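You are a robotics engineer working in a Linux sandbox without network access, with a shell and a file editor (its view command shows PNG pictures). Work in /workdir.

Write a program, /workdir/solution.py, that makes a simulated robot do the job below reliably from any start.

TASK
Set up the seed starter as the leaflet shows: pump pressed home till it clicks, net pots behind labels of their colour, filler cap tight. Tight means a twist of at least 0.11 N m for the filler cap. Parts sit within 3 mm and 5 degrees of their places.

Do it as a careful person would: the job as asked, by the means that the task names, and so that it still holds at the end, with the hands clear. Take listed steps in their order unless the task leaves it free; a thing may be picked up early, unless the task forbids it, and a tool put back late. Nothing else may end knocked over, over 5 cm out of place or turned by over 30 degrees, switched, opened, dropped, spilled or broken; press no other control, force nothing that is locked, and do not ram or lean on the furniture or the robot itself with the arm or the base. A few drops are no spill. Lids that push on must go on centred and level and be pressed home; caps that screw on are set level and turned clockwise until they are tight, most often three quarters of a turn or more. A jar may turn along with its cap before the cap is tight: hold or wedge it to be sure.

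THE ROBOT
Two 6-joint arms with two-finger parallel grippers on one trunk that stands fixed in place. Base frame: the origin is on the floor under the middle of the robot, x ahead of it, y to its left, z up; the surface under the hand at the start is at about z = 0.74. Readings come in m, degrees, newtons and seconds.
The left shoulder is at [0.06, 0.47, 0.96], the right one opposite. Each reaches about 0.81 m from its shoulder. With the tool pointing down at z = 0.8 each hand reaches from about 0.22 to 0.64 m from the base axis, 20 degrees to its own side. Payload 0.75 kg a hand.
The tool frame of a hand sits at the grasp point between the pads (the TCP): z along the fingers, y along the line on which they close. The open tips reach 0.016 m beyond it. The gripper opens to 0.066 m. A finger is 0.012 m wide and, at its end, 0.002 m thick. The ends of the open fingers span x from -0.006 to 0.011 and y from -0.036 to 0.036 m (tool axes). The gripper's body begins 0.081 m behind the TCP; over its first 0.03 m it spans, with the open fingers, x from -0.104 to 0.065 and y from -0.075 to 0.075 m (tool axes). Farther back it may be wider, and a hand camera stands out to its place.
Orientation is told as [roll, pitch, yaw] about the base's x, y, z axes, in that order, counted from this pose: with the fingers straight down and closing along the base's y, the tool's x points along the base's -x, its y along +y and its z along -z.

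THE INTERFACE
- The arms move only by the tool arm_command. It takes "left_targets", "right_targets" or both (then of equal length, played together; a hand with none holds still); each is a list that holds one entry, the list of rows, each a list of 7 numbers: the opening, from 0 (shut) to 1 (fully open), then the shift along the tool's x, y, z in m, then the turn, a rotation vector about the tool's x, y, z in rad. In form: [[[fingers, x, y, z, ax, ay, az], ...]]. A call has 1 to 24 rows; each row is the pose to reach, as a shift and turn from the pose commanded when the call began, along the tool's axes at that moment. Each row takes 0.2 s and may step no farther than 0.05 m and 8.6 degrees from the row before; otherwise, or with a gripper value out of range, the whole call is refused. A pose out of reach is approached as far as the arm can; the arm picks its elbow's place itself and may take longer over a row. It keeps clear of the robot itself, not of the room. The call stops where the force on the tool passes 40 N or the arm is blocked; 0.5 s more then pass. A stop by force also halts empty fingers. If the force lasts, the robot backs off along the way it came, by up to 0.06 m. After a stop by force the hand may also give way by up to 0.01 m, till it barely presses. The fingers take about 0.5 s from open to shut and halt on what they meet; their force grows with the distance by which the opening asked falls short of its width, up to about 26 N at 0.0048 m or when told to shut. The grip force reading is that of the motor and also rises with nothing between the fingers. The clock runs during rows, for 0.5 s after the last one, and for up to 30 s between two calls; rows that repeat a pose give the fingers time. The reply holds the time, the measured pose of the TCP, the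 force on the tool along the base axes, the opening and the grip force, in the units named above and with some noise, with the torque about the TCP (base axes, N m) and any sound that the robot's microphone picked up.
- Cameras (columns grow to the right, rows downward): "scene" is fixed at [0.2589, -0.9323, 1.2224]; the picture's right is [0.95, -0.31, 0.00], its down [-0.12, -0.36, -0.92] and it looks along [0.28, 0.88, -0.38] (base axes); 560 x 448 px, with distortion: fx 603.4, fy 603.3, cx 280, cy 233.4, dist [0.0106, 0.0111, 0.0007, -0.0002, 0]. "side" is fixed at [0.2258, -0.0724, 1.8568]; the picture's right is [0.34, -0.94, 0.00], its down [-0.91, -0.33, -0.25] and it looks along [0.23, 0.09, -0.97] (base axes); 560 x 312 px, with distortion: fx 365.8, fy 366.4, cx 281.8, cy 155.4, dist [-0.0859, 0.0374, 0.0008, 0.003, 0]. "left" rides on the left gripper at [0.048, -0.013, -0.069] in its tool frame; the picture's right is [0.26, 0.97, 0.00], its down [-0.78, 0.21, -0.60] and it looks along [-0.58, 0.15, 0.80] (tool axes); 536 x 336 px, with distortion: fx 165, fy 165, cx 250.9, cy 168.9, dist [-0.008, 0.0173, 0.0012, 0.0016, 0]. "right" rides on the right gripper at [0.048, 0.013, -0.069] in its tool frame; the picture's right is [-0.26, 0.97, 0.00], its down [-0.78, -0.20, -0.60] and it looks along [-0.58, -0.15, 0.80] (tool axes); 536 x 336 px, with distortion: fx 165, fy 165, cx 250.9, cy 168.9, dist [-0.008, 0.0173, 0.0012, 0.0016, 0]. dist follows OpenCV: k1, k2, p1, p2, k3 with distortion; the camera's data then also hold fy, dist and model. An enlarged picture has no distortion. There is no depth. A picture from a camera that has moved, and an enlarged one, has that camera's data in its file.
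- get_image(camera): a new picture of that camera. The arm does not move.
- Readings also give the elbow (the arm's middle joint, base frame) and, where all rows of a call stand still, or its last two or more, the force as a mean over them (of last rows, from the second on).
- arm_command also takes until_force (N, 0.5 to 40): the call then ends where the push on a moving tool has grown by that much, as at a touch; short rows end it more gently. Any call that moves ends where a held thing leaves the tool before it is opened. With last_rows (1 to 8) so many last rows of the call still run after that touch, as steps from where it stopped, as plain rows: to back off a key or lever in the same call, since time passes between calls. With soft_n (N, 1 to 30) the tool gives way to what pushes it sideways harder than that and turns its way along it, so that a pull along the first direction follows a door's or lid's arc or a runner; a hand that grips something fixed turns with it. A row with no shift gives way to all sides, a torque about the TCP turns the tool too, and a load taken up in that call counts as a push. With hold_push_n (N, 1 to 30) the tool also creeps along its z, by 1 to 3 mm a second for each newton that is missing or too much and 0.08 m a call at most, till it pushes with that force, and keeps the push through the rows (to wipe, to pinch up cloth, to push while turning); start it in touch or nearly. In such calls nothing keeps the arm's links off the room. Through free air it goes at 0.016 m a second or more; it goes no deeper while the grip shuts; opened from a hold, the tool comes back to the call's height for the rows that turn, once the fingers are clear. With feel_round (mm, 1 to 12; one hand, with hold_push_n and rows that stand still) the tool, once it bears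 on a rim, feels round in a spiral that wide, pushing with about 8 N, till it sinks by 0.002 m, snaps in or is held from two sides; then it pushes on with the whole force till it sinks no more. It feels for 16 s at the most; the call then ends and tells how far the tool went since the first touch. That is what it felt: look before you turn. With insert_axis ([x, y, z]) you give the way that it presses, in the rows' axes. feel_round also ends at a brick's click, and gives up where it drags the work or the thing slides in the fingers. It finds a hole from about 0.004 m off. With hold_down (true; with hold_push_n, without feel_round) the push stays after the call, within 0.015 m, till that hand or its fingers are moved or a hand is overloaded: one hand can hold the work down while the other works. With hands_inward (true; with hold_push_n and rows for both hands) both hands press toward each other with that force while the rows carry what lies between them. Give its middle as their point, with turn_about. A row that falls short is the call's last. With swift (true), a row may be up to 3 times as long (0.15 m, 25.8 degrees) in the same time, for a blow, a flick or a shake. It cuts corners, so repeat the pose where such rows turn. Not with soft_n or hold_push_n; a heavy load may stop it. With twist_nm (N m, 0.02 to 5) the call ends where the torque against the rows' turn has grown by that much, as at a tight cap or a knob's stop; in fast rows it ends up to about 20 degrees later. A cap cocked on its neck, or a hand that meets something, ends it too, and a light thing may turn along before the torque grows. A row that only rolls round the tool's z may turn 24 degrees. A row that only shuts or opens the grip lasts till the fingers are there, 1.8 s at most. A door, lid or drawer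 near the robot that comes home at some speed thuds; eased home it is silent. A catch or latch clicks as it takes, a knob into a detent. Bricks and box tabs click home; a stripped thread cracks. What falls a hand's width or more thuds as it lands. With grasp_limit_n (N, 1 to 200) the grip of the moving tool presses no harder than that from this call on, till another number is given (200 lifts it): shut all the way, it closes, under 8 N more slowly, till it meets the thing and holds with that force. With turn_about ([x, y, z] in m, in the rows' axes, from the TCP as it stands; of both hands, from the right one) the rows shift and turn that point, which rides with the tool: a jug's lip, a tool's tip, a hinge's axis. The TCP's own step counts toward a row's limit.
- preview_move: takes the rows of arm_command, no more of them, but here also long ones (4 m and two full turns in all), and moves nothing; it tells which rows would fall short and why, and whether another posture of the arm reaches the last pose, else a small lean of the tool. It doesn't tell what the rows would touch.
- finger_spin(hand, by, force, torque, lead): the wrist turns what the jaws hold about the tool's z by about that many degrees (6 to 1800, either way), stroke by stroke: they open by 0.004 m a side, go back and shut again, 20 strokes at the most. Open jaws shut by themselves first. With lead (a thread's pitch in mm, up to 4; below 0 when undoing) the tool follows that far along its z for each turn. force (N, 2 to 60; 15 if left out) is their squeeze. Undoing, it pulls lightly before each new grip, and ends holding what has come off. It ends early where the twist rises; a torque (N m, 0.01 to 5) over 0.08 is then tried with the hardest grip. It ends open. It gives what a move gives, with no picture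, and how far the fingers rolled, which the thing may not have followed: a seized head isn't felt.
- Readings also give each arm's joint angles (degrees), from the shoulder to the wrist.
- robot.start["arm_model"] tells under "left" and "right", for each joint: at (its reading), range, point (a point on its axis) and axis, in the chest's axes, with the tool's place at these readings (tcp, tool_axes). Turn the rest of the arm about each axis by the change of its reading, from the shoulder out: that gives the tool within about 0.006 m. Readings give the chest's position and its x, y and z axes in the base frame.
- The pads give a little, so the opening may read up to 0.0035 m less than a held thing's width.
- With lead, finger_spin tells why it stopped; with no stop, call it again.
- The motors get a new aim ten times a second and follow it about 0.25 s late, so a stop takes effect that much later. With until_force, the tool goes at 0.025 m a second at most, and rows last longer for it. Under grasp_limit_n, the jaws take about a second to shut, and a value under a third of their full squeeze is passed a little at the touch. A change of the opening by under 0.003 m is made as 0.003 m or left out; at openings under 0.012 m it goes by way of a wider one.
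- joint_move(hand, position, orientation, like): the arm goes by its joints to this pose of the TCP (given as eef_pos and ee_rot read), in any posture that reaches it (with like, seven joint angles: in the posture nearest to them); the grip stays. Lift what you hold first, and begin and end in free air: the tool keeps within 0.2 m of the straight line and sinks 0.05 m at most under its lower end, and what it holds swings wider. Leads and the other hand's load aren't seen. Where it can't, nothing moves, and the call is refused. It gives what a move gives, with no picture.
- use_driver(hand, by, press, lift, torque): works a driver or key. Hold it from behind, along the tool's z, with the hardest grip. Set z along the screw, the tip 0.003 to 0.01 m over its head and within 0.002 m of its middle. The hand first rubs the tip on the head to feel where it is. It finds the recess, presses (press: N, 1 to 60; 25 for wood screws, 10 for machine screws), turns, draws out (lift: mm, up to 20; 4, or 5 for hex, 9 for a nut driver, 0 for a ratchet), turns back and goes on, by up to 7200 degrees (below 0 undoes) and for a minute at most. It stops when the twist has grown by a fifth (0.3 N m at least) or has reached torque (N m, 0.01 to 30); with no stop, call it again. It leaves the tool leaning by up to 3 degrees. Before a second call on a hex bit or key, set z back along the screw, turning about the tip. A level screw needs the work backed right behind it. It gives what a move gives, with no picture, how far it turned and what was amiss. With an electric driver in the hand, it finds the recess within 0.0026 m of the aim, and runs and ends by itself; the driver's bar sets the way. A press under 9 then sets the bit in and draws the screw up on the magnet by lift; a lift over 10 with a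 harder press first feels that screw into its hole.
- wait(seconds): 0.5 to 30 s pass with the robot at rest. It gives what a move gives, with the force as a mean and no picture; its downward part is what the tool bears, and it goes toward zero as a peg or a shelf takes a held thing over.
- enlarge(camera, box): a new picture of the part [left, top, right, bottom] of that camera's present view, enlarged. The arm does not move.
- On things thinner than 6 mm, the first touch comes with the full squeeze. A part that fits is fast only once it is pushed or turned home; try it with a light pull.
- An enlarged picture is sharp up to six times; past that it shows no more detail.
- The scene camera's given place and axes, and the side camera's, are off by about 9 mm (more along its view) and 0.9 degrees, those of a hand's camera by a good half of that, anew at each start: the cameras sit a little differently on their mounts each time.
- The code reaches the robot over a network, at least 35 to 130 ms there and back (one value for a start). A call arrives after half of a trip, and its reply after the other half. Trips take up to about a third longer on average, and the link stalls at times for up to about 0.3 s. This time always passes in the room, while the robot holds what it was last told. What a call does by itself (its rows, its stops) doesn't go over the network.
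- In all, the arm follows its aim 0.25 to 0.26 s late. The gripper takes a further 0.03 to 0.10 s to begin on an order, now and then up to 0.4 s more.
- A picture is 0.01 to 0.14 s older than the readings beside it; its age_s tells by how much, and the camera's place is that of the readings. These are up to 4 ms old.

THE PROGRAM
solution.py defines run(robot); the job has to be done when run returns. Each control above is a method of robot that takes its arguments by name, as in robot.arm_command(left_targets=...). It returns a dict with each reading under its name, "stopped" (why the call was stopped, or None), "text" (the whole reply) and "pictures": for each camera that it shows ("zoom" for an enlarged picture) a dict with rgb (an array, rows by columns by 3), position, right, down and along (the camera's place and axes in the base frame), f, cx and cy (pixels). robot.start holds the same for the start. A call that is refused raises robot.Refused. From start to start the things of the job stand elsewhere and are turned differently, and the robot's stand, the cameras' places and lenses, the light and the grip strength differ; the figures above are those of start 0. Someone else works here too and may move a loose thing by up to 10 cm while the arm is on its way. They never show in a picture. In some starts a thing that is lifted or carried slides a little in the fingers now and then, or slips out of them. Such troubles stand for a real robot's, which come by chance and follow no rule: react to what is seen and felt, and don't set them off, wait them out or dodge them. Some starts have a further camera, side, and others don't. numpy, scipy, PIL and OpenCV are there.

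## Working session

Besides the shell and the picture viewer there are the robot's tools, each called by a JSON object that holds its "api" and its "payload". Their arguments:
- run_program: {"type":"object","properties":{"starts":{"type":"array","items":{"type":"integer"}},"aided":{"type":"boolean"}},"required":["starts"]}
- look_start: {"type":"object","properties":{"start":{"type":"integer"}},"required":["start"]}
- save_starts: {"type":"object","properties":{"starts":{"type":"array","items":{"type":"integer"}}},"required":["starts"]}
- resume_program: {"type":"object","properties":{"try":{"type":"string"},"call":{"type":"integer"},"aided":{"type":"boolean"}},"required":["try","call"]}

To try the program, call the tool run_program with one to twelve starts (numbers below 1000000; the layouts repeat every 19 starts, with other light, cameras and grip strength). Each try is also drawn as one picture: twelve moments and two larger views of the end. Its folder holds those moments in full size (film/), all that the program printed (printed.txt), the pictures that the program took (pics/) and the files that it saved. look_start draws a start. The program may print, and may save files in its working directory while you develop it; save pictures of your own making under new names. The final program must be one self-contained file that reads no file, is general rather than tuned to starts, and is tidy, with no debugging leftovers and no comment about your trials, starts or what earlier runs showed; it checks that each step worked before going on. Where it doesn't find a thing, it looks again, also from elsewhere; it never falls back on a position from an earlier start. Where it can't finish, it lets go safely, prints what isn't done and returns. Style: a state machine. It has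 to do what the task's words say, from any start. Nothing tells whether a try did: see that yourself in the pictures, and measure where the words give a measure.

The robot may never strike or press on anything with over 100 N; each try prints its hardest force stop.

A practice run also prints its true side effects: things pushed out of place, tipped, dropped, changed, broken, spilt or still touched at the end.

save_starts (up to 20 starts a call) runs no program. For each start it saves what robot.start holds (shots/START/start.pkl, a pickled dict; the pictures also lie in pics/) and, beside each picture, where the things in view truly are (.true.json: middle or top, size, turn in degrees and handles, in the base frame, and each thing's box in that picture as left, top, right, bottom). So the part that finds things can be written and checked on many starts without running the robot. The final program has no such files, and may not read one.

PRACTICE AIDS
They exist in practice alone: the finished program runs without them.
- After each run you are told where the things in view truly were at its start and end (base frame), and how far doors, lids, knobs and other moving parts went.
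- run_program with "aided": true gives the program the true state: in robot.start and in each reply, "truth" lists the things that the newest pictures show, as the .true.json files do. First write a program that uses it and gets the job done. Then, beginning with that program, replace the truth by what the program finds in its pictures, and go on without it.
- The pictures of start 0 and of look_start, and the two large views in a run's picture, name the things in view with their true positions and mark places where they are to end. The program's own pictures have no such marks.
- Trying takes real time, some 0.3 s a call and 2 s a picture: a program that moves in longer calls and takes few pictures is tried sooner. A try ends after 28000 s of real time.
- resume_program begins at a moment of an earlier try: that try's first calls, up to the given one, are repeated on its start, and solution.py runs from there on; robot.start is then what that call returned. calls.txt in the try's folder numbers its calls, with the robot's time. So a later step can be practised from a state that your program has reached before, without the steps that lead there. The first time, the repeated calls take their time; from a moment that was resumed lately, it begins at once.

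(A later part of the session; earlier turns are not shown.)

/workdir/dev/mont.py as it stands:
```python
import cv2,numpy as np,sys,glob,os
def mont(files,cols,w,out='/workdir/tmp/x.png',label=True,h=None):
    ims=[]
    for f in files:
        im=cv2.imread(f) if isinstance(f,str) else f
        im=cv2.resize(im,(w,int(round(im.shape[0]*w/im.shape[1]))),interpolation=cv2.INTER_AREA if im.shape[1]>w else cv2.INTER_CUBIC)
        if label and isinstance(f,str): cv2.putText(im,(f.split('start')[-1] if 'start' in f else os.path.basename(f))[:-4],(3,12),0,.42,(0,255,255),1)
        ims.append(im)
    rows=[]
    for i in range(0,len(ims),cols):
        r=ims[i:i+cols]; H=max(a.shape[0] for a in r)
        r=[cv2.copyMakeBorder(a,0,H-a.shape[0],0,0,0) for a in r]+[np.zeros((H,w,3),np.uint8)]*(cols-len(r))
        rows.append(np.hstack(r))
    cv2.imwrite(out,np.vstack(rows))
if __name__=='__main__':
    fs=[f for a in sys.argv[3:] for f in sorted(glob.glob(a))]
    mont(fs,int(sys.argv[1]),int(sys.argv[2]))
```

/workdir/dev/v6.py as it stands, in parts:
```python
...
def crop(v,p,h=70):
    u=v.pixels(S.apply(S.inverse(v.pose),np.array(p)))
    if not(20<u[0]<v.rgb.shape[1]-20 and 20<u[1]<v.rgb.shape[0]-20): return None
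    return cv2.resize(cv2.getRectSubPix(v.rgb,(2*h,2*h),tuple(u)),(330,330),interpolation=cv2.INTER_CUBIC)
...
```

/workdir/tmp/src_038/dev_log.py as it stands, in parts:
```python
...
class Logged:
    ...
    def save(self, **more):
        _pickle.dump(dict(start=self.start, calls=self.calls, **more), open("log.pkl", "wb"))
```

View /workdir/tmp/x.png

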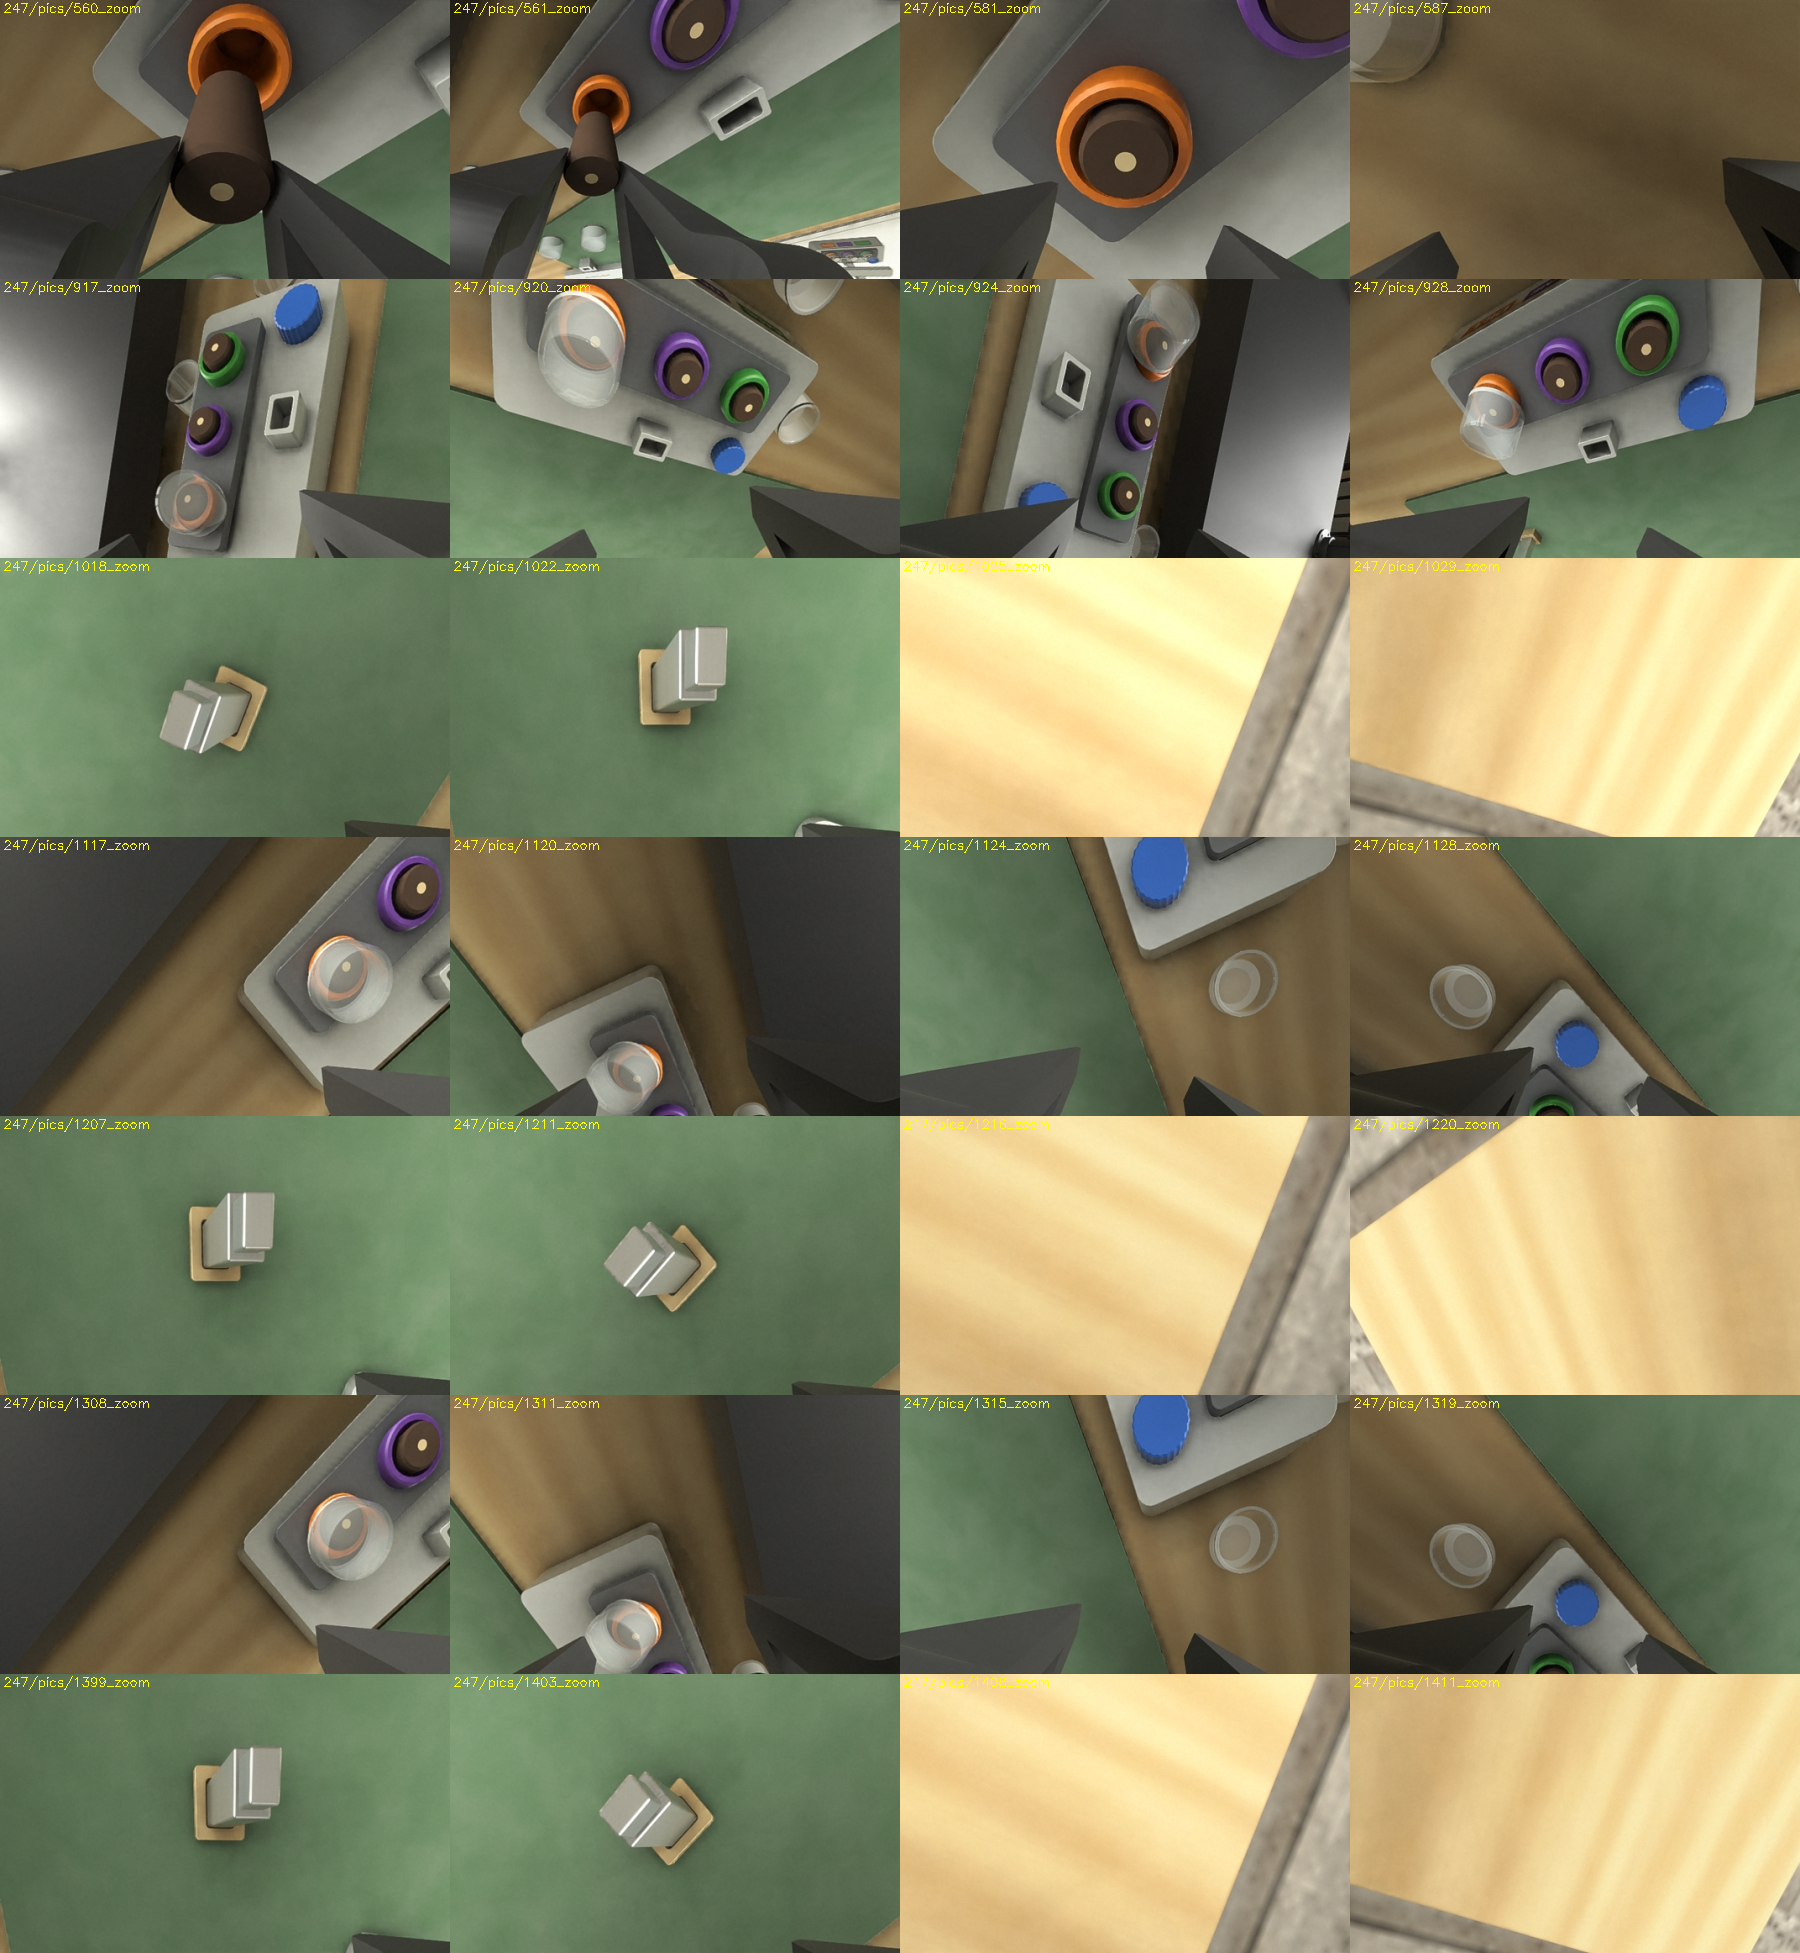

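```bash
cd /workdir; cmp solution.py tmp/solution_038.py && echo same; wc -l solution.py src/m*.py; ls runs | tail -12
```

```text
same
  2608 solution.py
    32 src/m0_head.py
    89 src/m1_geometry.py
   146 src/m2_shapes.py
   227 src/m3_kinds.py
   227 src/m4_arm.py
   184 src/m5_world.py
   148 src/m6_views.py
   176 src/m7_fitting.py
   239 src/m8_finding.py
   197 src/m9_planning.py
   164 src/ma_looking.py
   249 src/mb_handling.py
   506 src/mc_job.py
  5192 total
037_start258
037_start260
038_start246
038_start247
038_start248
038_start249
038_start251
038_start252
038_start254
038_start256
038_start257
038_start259
```

```bash
cd /workdir; cat runs/038_start247/printed.txt | head -80; wc -l runs/038_start247/calls.txt; ls runs/038_start247
```

```text
check: the peat cone does not sit well
pick: the dome is not where it was
inspect: no longer in place: dome, dome, dome, peat cone, orange net pot
search: the orange net pot was not found
search: the orange net pot was not found
search: the orange net pot was not found
Not fitted: orange net pot, peat cone, dome, dome, dome, lamp post, lamp hood
1442 runs/038_start247/calls.txt
calls.txt
film
film.png
pics
printed.txt
solution.py
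```

{"api": "run_program", "payload": {"starts": [261,263,264,265]}}

```text
start 261: the program ran to its end; ended at 2325 s after 1373 calls; force stops 0; side effects: none; picture: runs/039_start261/film.png
truly, at the start (base frame, m): seed starter tank middle [0.554, 0.039, 0.791], turned 158.0 degrees; grow deck middle [0.326, 0.154, 0.748], turned -93.0 degrees; green net pot middle [0.574, 0.268, 0.77], turned 57.0 degrees; peat cone middle [0.579, -0.105, 0.772], turned 11.0 degrees; sprouting dome middle [0.504, -0.118, 0.767], turned 23.0 degrees; purple net pot middle [0.56, 0.34, 0.77], turned -90.0 degrees; peat cone middle [0.596, 0.412, 0.764], turned -149.0 degrees; sprouting dome middle [0.374, -0.329, 0.759], turned -77.0 degrees; orange net pot middle [0.56, 0.19, 0.77], turned -90.0 degrees; peat cone middle [0.679, 0.366, 0.772], turned 141.0 degrees; sprouting dome middle [0.272, -0.156, 0.759], turned -129.0 degrees; lamp post middle [0.575, -0.17, 0.819], turned -90.0 degrees; lamp hood middle [0.534, -0.325, 0.759], turned 96.0 degrees; water pump middle [0.485, 0.185, 0.771], turned -90.0 degrees; filler cap middle [0.485, 0.275, 0.756], turned -90.0 degrees; green potting mat middle [0.595, 0.01, 0.751], turned -90.0 degrees
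truly, at the end (base frame, m): seed starter tank middle [0.302, 0.011, 0.783], turned 88.0 degrees; grow deck middle [0.324, 0.01, 0.804], turned -92.0 degrees; green net pot middle [0.322, -0.054, 0.803], turned 48.0 degrees; peat cone middle [0.321, -0.055, 0.808], turned 164.0 degrees; sprouting dome middle [0.504, -0.118, 0.767], turned 22.0 degrees; purple net pot middle [0.325, 0.009, 0.803], turned -104.0 degrees; peat cone middle [0.596, 0.412, 0.764], turned -149.0 degrees; sprouting dome middle [0.374, -0.329, 0.759], turned -77.0 degrees; orange net pot middle [0.327, 0.075, 0.803], turned 175.0 degrees; peat cone middle [0.325, 0.01, 0.808], turned 43.0 degrees; sprouting dome middle [0.272, -0.156, 0.759], turned -129.0 degrees; lamp post middle [0.575, -0.17, 0.819], turned -90.0 degrees; lamp hood middle [0.534, -0.325, 0.759], turned 96.0 degrees; water pump middle [0.325, 0.042, 0.771], turned -107.0 degrees; filler cap middle [0.485, 0.275, 0.756], turned -90.0 degrees
search: the peat cone was not found
pick: the peat cone is not where it was
pick: the peat cone is not where it was
pick: the peat cone is not where it was
search: the peat cone was not found
pick: the peat cone is not where it was
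Not fitted: peat cone, dome, dome, dome, filler cap, lamp post, lamp hood

start 263: the program ran to its end; ended at 1198 s after 822 calls; force stops 0; side effects: none; picture: runs/039_start263/film.png
truly, at the start (base frame, m): seed starter tank middle [0.602, 0.067, 0.791], turned 85.0 degrees; grow deck middle [0.394, 0.036, 0.756], turned 7.0 degrees; green net pot middle [0.51, 0.315, 0.77], turned -90.0 degrees; peat cone middle [0.672, 0.271, 0.772], turned -152.0 degrees; sprouting dome middle [0.461, -0.095, 0.767], turned 73.0 degrees; purple net pot middle [0.51, 0.39, 0.77], turned -90.0 degrees; peat cone middle [0.571, 0.49, 0.752], turned 11.0 degrees; sprouting dome middle [0.376, -0.269, 0.763], turned -128.0 degrees; orange net pot middle [0.51, 0.24, 0.77], turned -90.0 degrees; peat cone middle [0.451, 0.463, 0.764], turned -43.0 degrees; sprouting dome middle [0.301, -0.074, 0.759], turned 18.0 degrees; lamp post middle [0.525, -0.12, 0.819], turned -90.0 degrees; lamp hood middle [0.647, -0.303, 0.759], turned 144.0 degrees; water pump middle [0.435, 0.235, 0.771], turned -90.0 degrees; filler cap middle [0.435, 0.325, 0.756], turned -90.0 degrees; green potting mat middle [0.545, 0.06, 0.751], turned -90.0 degrees
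truly, at the end (base frame, m): seed starter tank middle [0.322, 0.003, 0.783], turned 92.0 degrees; grow deck middle [0.344, 0.003, 0.804], turned -88.0 degrees; green net pot middle [0.346, -0.061, 0.803], turned 149.0 degrees; peat cone middle [0.346, -0.06, 0.808], turned 118.0 degrees; sprouting dome middle [0.347, -0.062, 0.832], turned -147.0 degrees; purple net pot middle [0.344, 0.004, 0.803], turned -28.0 degrees; peat cone middle [0.343, 0.068, 0.808], turned 170.0 degrees; sprouting dome middle [0.344, 0.003, 0.832], turned 152.0 degrees; orange net pot middle [0.342, 0.067, 0.803], turned 131.0 degrees; peat cone middle [0.344, 0.005, 0.808], turned -176.0 degrees; sprouting dome middle [0.342, 0.067, 0.832], turned 49.0 degrees; lamp post middle [0.28, 0.002, 0.873], turned -88.0 degrees; lamp hood middle [0.324, 0.004, 0.929], turned 92.0 degrees; water pump middle [0.343, 0.036, 0.771], turned -81.0 degrees; filler cap middle [0.286, -0.086, 0.81], turned -61.0 degrees
The seed starter is set up.

start 264: the program ran to its end; ended at 1359 s after 928 calls; force stops 0; side effects: none; picture: runs/039_start264/film.png
truly, at the start (base frame, m): seed starter tank middle [0.622, -0.047, 0.791], turned 79.0 degrees; grow deck middle [0.379, -0.077, 0.755], turned -4.0 degrees; green net pot middle [0.51, 0.215, 0.77], turned -90.0 degrees; peat cone middle [0.642, 0.121, 0.772], turned -9.0 degrees; sprouting dome middle [0.437, -0.307, 0.767], turned -172.0 degrees; purple net pot middle [0.51, 0.29, 0.77], turned -90.0 degrees; peat cone middle [0.532, 0.387, 0.752], turned -3.0 degrees; sprouting dome middle [0.291, -0.22, 0.759], turned -41.0 degrees; orange net pot middle [0.51, 0.14, 0.77], turned -90.0 degrees; peat cone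 middle [0.613, 0.256, 0.772], turned -89.0 degrees; sprouting dome middle [0.311, -0.382, 0.759], turned -17.0 degrees; lamp post middle [0.525, -0.22, 0.819], turned -90.0 degrees; lamp hood middle [0.646, -0.412, 0.759], turned -151.0 degrees; water pump middle [0.425, 0.139, 0.763], turned -57.0 degrees; filler cap middle [0.435, 0.225, 0.756], turned -90.0 degrees; green potting mat middle [0.545, -0.04, 0.751], turned -90.0 degrees
truly, at the end (base frame, m): seed starter tank middle [0.299, 0.007, 0.783], turned 90.0 degrees; grow deck middle [0.321, 0.006, 0.804], turned 90.0 degrees; green net pot middle [0.322, -0.058, 0.803], turned -72.0 degrees; peat cone middle [0.323, -0.057, 0.808], turned -81.0 degrees; sprouting dome middle [0.322, 0.007, 0.832], turned 153.0 degrees; purple net pot middle [0.322, 0.006, 0.803], turned 137.0 degrees; peat cone middle [0.32, 0.069, 0.808], turned -105.0 degrees; sprouting dome middle [0.323, -0.058, 0.832], turned -136.0 degrees; orange net pot middle [0.32, 0.07, 0.803], turned 121.0 degrees; peat cone middle [0.322, 0.008, 0.808], turned -152.0 degrees; sprouting dome middle [0.32, 0.07, 0.832], turned -111.0 degrees; lamp post middle [0.258, 0.006, 0.873], turned -90.0 degrees; lamp hood middle [0.302, 0.006, 0.929], turned 90.0 degrees; water pump middle [0.321, 0.039, 0.771], turned -97.0 degrees; filler cap middle [0.262, -0.082, 0.81], turned 133.0 degrees
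check: the peat cone does not sit well
The seed starter is set up.

start 265: the program ran to its end; ended at 1622 s after 1051 calls; force stops 0; side effects: none; picture: runs/039_start265/film.png
truly, at the start (base frame, m): seed starter tank middle [0.577, -0.04, 0.791], turned -90.0 degrees; grow deck middle [0.447, -0.012, 0.756], turned -90.0 degrees; green net pot middle [0.527, 0.203, 0.77], turned -72.0 degrees; peat cone middle [0.67, 0.172, 0.772], turned -46.0 degrees; sprouting dome middle [0.437, -0.17, 0.767], turned 8.0 degrees; purple net pot middle [0.51, 0.29, 0.77], turned -90.0 degrees; peat cone middle [0.635, 0.271, 0.772], turned -119.0 degrees; sprouting dome middle [0.433, -0.356, 0.767], turned -160.0 degrees; orange net pot middle [0.51, 0.14, 0.77], turned -90.0 degrees; peat cone middle [0.536, 0.362, 0.764], turned 128.0 degrees; sprouting dome middle [0.322, -0.045, 0.759], turned 147.0 degrees; lamp post middle [0.525, -0.22, 0.819], turned -90.0 degrees; lamp hood middle [0.63, -0.447, 0.758], turned -134.0 degrees; water pump middle [0.435, 0.135, 0.771], turned -90.0 degrees; filler cap middle [0.417, 0.225, 0.756], turned 162.0 degrees; green potting mat middle [0.545, -0.04, 0.751], turned -90.0 degrees
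truly, at the end (base frame, m): seed starter tank middle [0.303, 0.0, 0.783], turned -91.0 degrees; grow deck middle [0.282, 0.0, 0.804], turned 89.0 degrees; green net pot middle [0.283, 0.064, 0.803], turned -110.0 degrees; peat cone middle [0.283, -0.001, 0.808], turned -166.0 degrees; sprouting dome middle [0.282, -0.065, 0.832], turned -58.0 degrees; purple net pot middle [0.282, -0.001, 0.803], turned -103.0 degrees; peat cone middle [0.281, -0.064, 0.808], turned -176.0 degrees; sprouting dome middle [0.283, -0.002, 0.832], turned -69.0 degrees; orange net pot middle [0.281, -0.065, 0.803], turned -138.0 degrees; peat cone middle [0.282, 0.064, 0.808], turned 112.0 degrees; sprouting dome middle [0.282, 0.064, 0.832], turned 145.0 degrees; lamp post middle [0.345, 0.0, 0.873], turned -91.0 degrees; lamp hood middle [0.301, 0.0, 0.929], turned -91.0 degrees; water pump middle [0.281, -0.031, 0.771], turned 79.0 degrees; filler cap middle [0.343, 0.088, 0.81], turned 40.0 degrees
pick: the right hand was stopped: stopped in row 5 (right hand): the held thing left the tool; the commanded pose is now the measured one
carry: the right arm was stopped on its way: stopped in row 6 (right hand): the held thing left the tool; the commanded pose is now the measured one
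The seed starter is set up.
```

```bash
cd /workdir; cmp solution.py tmp/solution_038.py && echo same; cat runs/039_start261/printed.txt; cat dev/surveys.py
```

```text
same
search: the peat cone was not found
pick: the peat cone is not where it was
pick: the peat cone is not where it was
pick: the peat cone is not where it was
search: the peat cone was not found
pick: the peat cone is not where it was
Not fitted: peat cone, dome, dome, dome, filler cap, lamp post, lamp hood
"""times of the surveys (=recoveries) of a clean run, and the pictures just before each"""
import glob,os,json,subprocess,sys,numpy as np
files=[]
for run in sys.argv[2:]:
    calls=[l.split() for l in open(f'/workdir/runs/{run}/calls.txt')]
    en=[(int(c[0]),float(c[1])) for c in calls if c[-1]=='enlarge']
    pics=sorted(glob.glob(f'/workdir/runs/{run}/pics/*_zoom.png'),key=lambda p:int(os.path.basename(p).split('_')[0]))
    z=np.array([json.load(open(p[:-4]+'.json'))['position'][2] for p in pics]);y=np.array([json.load(open(p[:-4]+'.json'))['position'][1] for p in pics])
    i=8;found=[]
    while i<len(z)-12:
        if (z[i:i+14]>1.03).all() and (y[i:i+4]>.25).all() and (y[i+8:i+12]<-.25).all(): found.append(i);i+=16
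        else: i+=1
    n=int(sys.argv[1])
    print(run,[(en[i],os.path.basename(pics[i])) for i in found])
    for i in found: files+=pics[i-n:i]
subprocess.run(['python3','/workdir/dev/mont.py',str(n*2 if n<3 else n),str(1800//(n*2 if n<3 else n))]+files)
```

View /workdir/runs/039_start261/film.png

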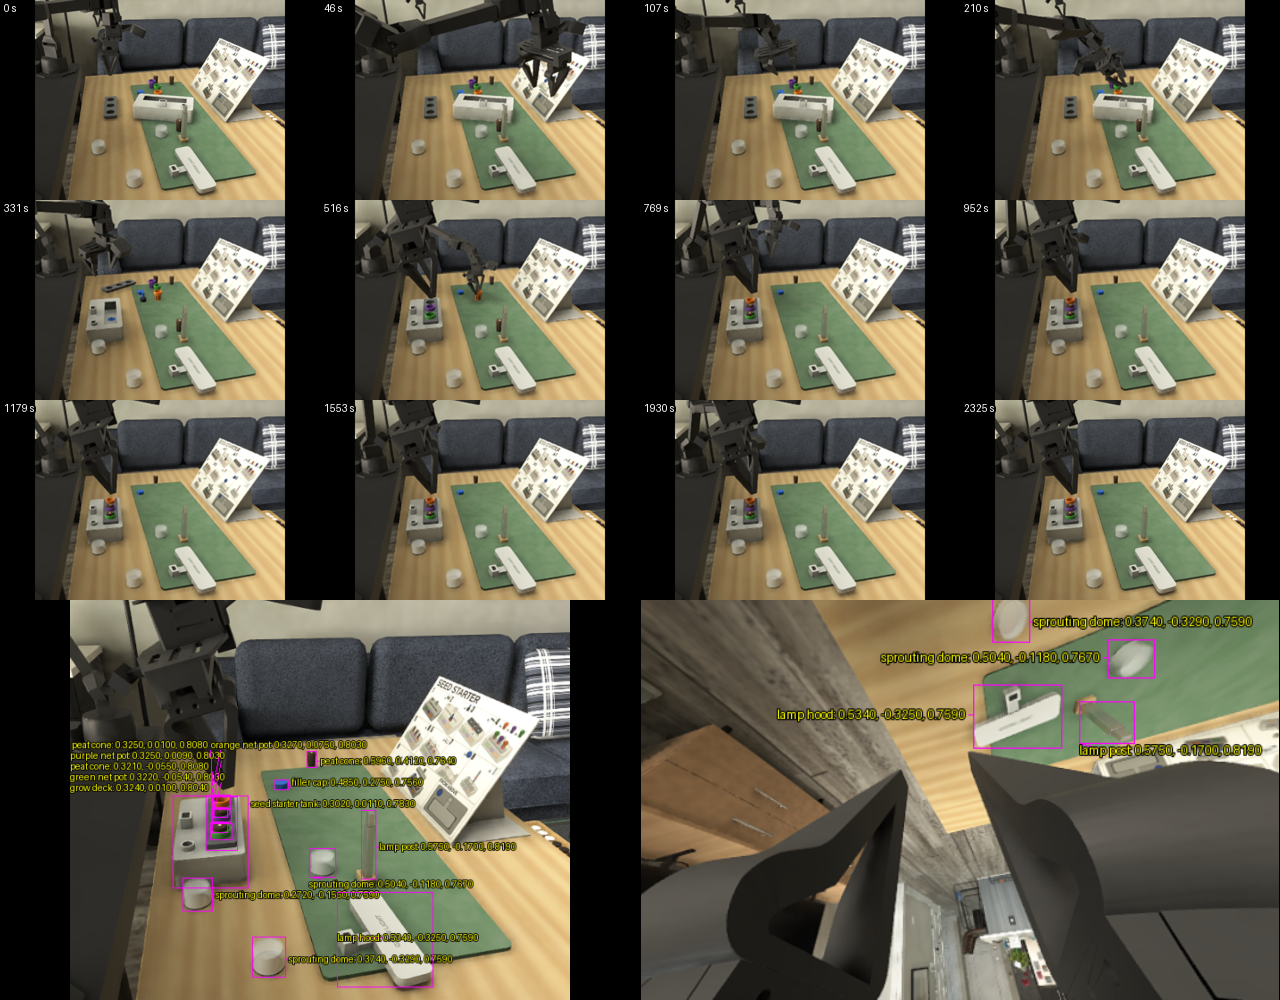

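```bash
cd /workdir; ls -l --time-style=full-iso solution.py runs/039_start26*/film.png; for r in runs/038_* runs/039_*; do cmp -s solution.py $r/solution.py && s=same || s=DIFFERENT; echo "== $r ($s)"; cut -c1-130 $r/printed.txt | uniq -c; done
python3 - <<'E'
from PIL import Image
ims=[Image.open(f'/workdir/runs/039_start{n}/film.png').convert('RGB') for n in (263,264,265)]
ims=[i.crop((0,600,i.width,i.height)) for i in ims]
o=Image.new('RGB',(ims[0].width,sum(i.height for i in ims)));y=0
for i in ims:o.paste(i,(0,y));y+=i.height
o.save('/workdir/tmp/ends_039.png')
E
```

```text
-rw-r--r-- 1 agent agent 1379911 1970-01-01 00:00:00.000000000 +0000 runs/039_start261/film.png
-rw-r--r-- 1 agent agent 1404579 1970-01-01 00:00:00.000000000 +0000 runs/039_start263/film.png
-rw-r--r-- 1 agent agent 1360485 1970-01-01 00:00:00.000000000 +0000 runs/039_start264/film.png
-rw-r--r-- 1 agent agent 1551064 1970-01-01 00:00:00.000000000 +0000 runs/039_start265/film.png
-rw-r--r-- 1 agent agent  129833 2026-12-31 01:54:01.575574779 +0000 solution.py
== runs/038_start246 (same)
      1 check: the deck does not sit well
      1 fit: the tank is not where it was
      1 survey_table: the left arm was stopped on its way: stopped in row 13 (left hand): the held thing left the tool; the commanded pose
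      1 carry: the right arm was stopped on its way: stopped in row 5 (right hand): the held thing left the tool; the commanded pose is no
      3 search: the lamp hood was not found
      1 Not fitted: lamp hood
== runs/038_start247 (same)
      1 check: the peat cone does not sit well
      1 pick: the dome is not where it was
      1 inspect: no longer in place: dome, dome, dome, peat cone, orange net pot
      3 search: the orange net pot was not found
      1 Not fitted: orange net pot, peat cone, dome, dome, dome, lamp post, lamp hood
== runs/038_start248 (same)
      1 pick: the left hand was stopped: stopped in row 6 (left hand): the held thing left the tool; the commanded pose is now the measure
      1 The seed starter is set up.
== runs/038_start249 (same)
      1 The seed starter is set up.
== runs/038_start251 (same)
      1 fit: the tank is not where it was
      1 The seed starter is set up.
== runs/038_start252 (same)
      1 The seed starter is set up.
== runs/038_start254 (same)
      1 check: the dome does not sit well
      1 The seed starter is set up.
== runs/038_start256 (same)
      1 The seed starter is set up.
== runs/038_start257 (same)
      1 check: the peat cone is not seen in its place
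      1 inspect: no longer in place: green net pot
      1 search: the green net pot was not found
      1 find_tank: the tank was not found
      1 search: the green net pot was not found
      1 pick: the green net pot is not where it was
      1 The seed starter is set up.
== runs/038_start259 (same)
      1 The seed starter is set up.
== runs/039_start261 (same)
      1 search: the peat cone was not found
      3 pick: the peat cone is not where it was
      1 search: the peat cone was not found
      1 pick: the peat cone is not where it was
      1 Not fitted: peat cone, dome, dome, dome, filler cap, lamp post, lamp hood
== runs/039_start263 (same)
      1 The seed starter is set up.
== runs/039_start264 (same)
      1 check: the peat cone does not sit well
      1 The seed starter is set up.
== runs/039_start265 (same)
      1 pick: the right hand was stopped: stopped in row 5 (right hand): the held thing left the tool; the commanded pose is now the measu
      1 carry: the right arm was stopped on its way: stopped in row 6 (right hand): the held thing left the tool; the commanded pose is no
      1 The seed starter is set up.
```

View /workdir/tmp/ends_039.png

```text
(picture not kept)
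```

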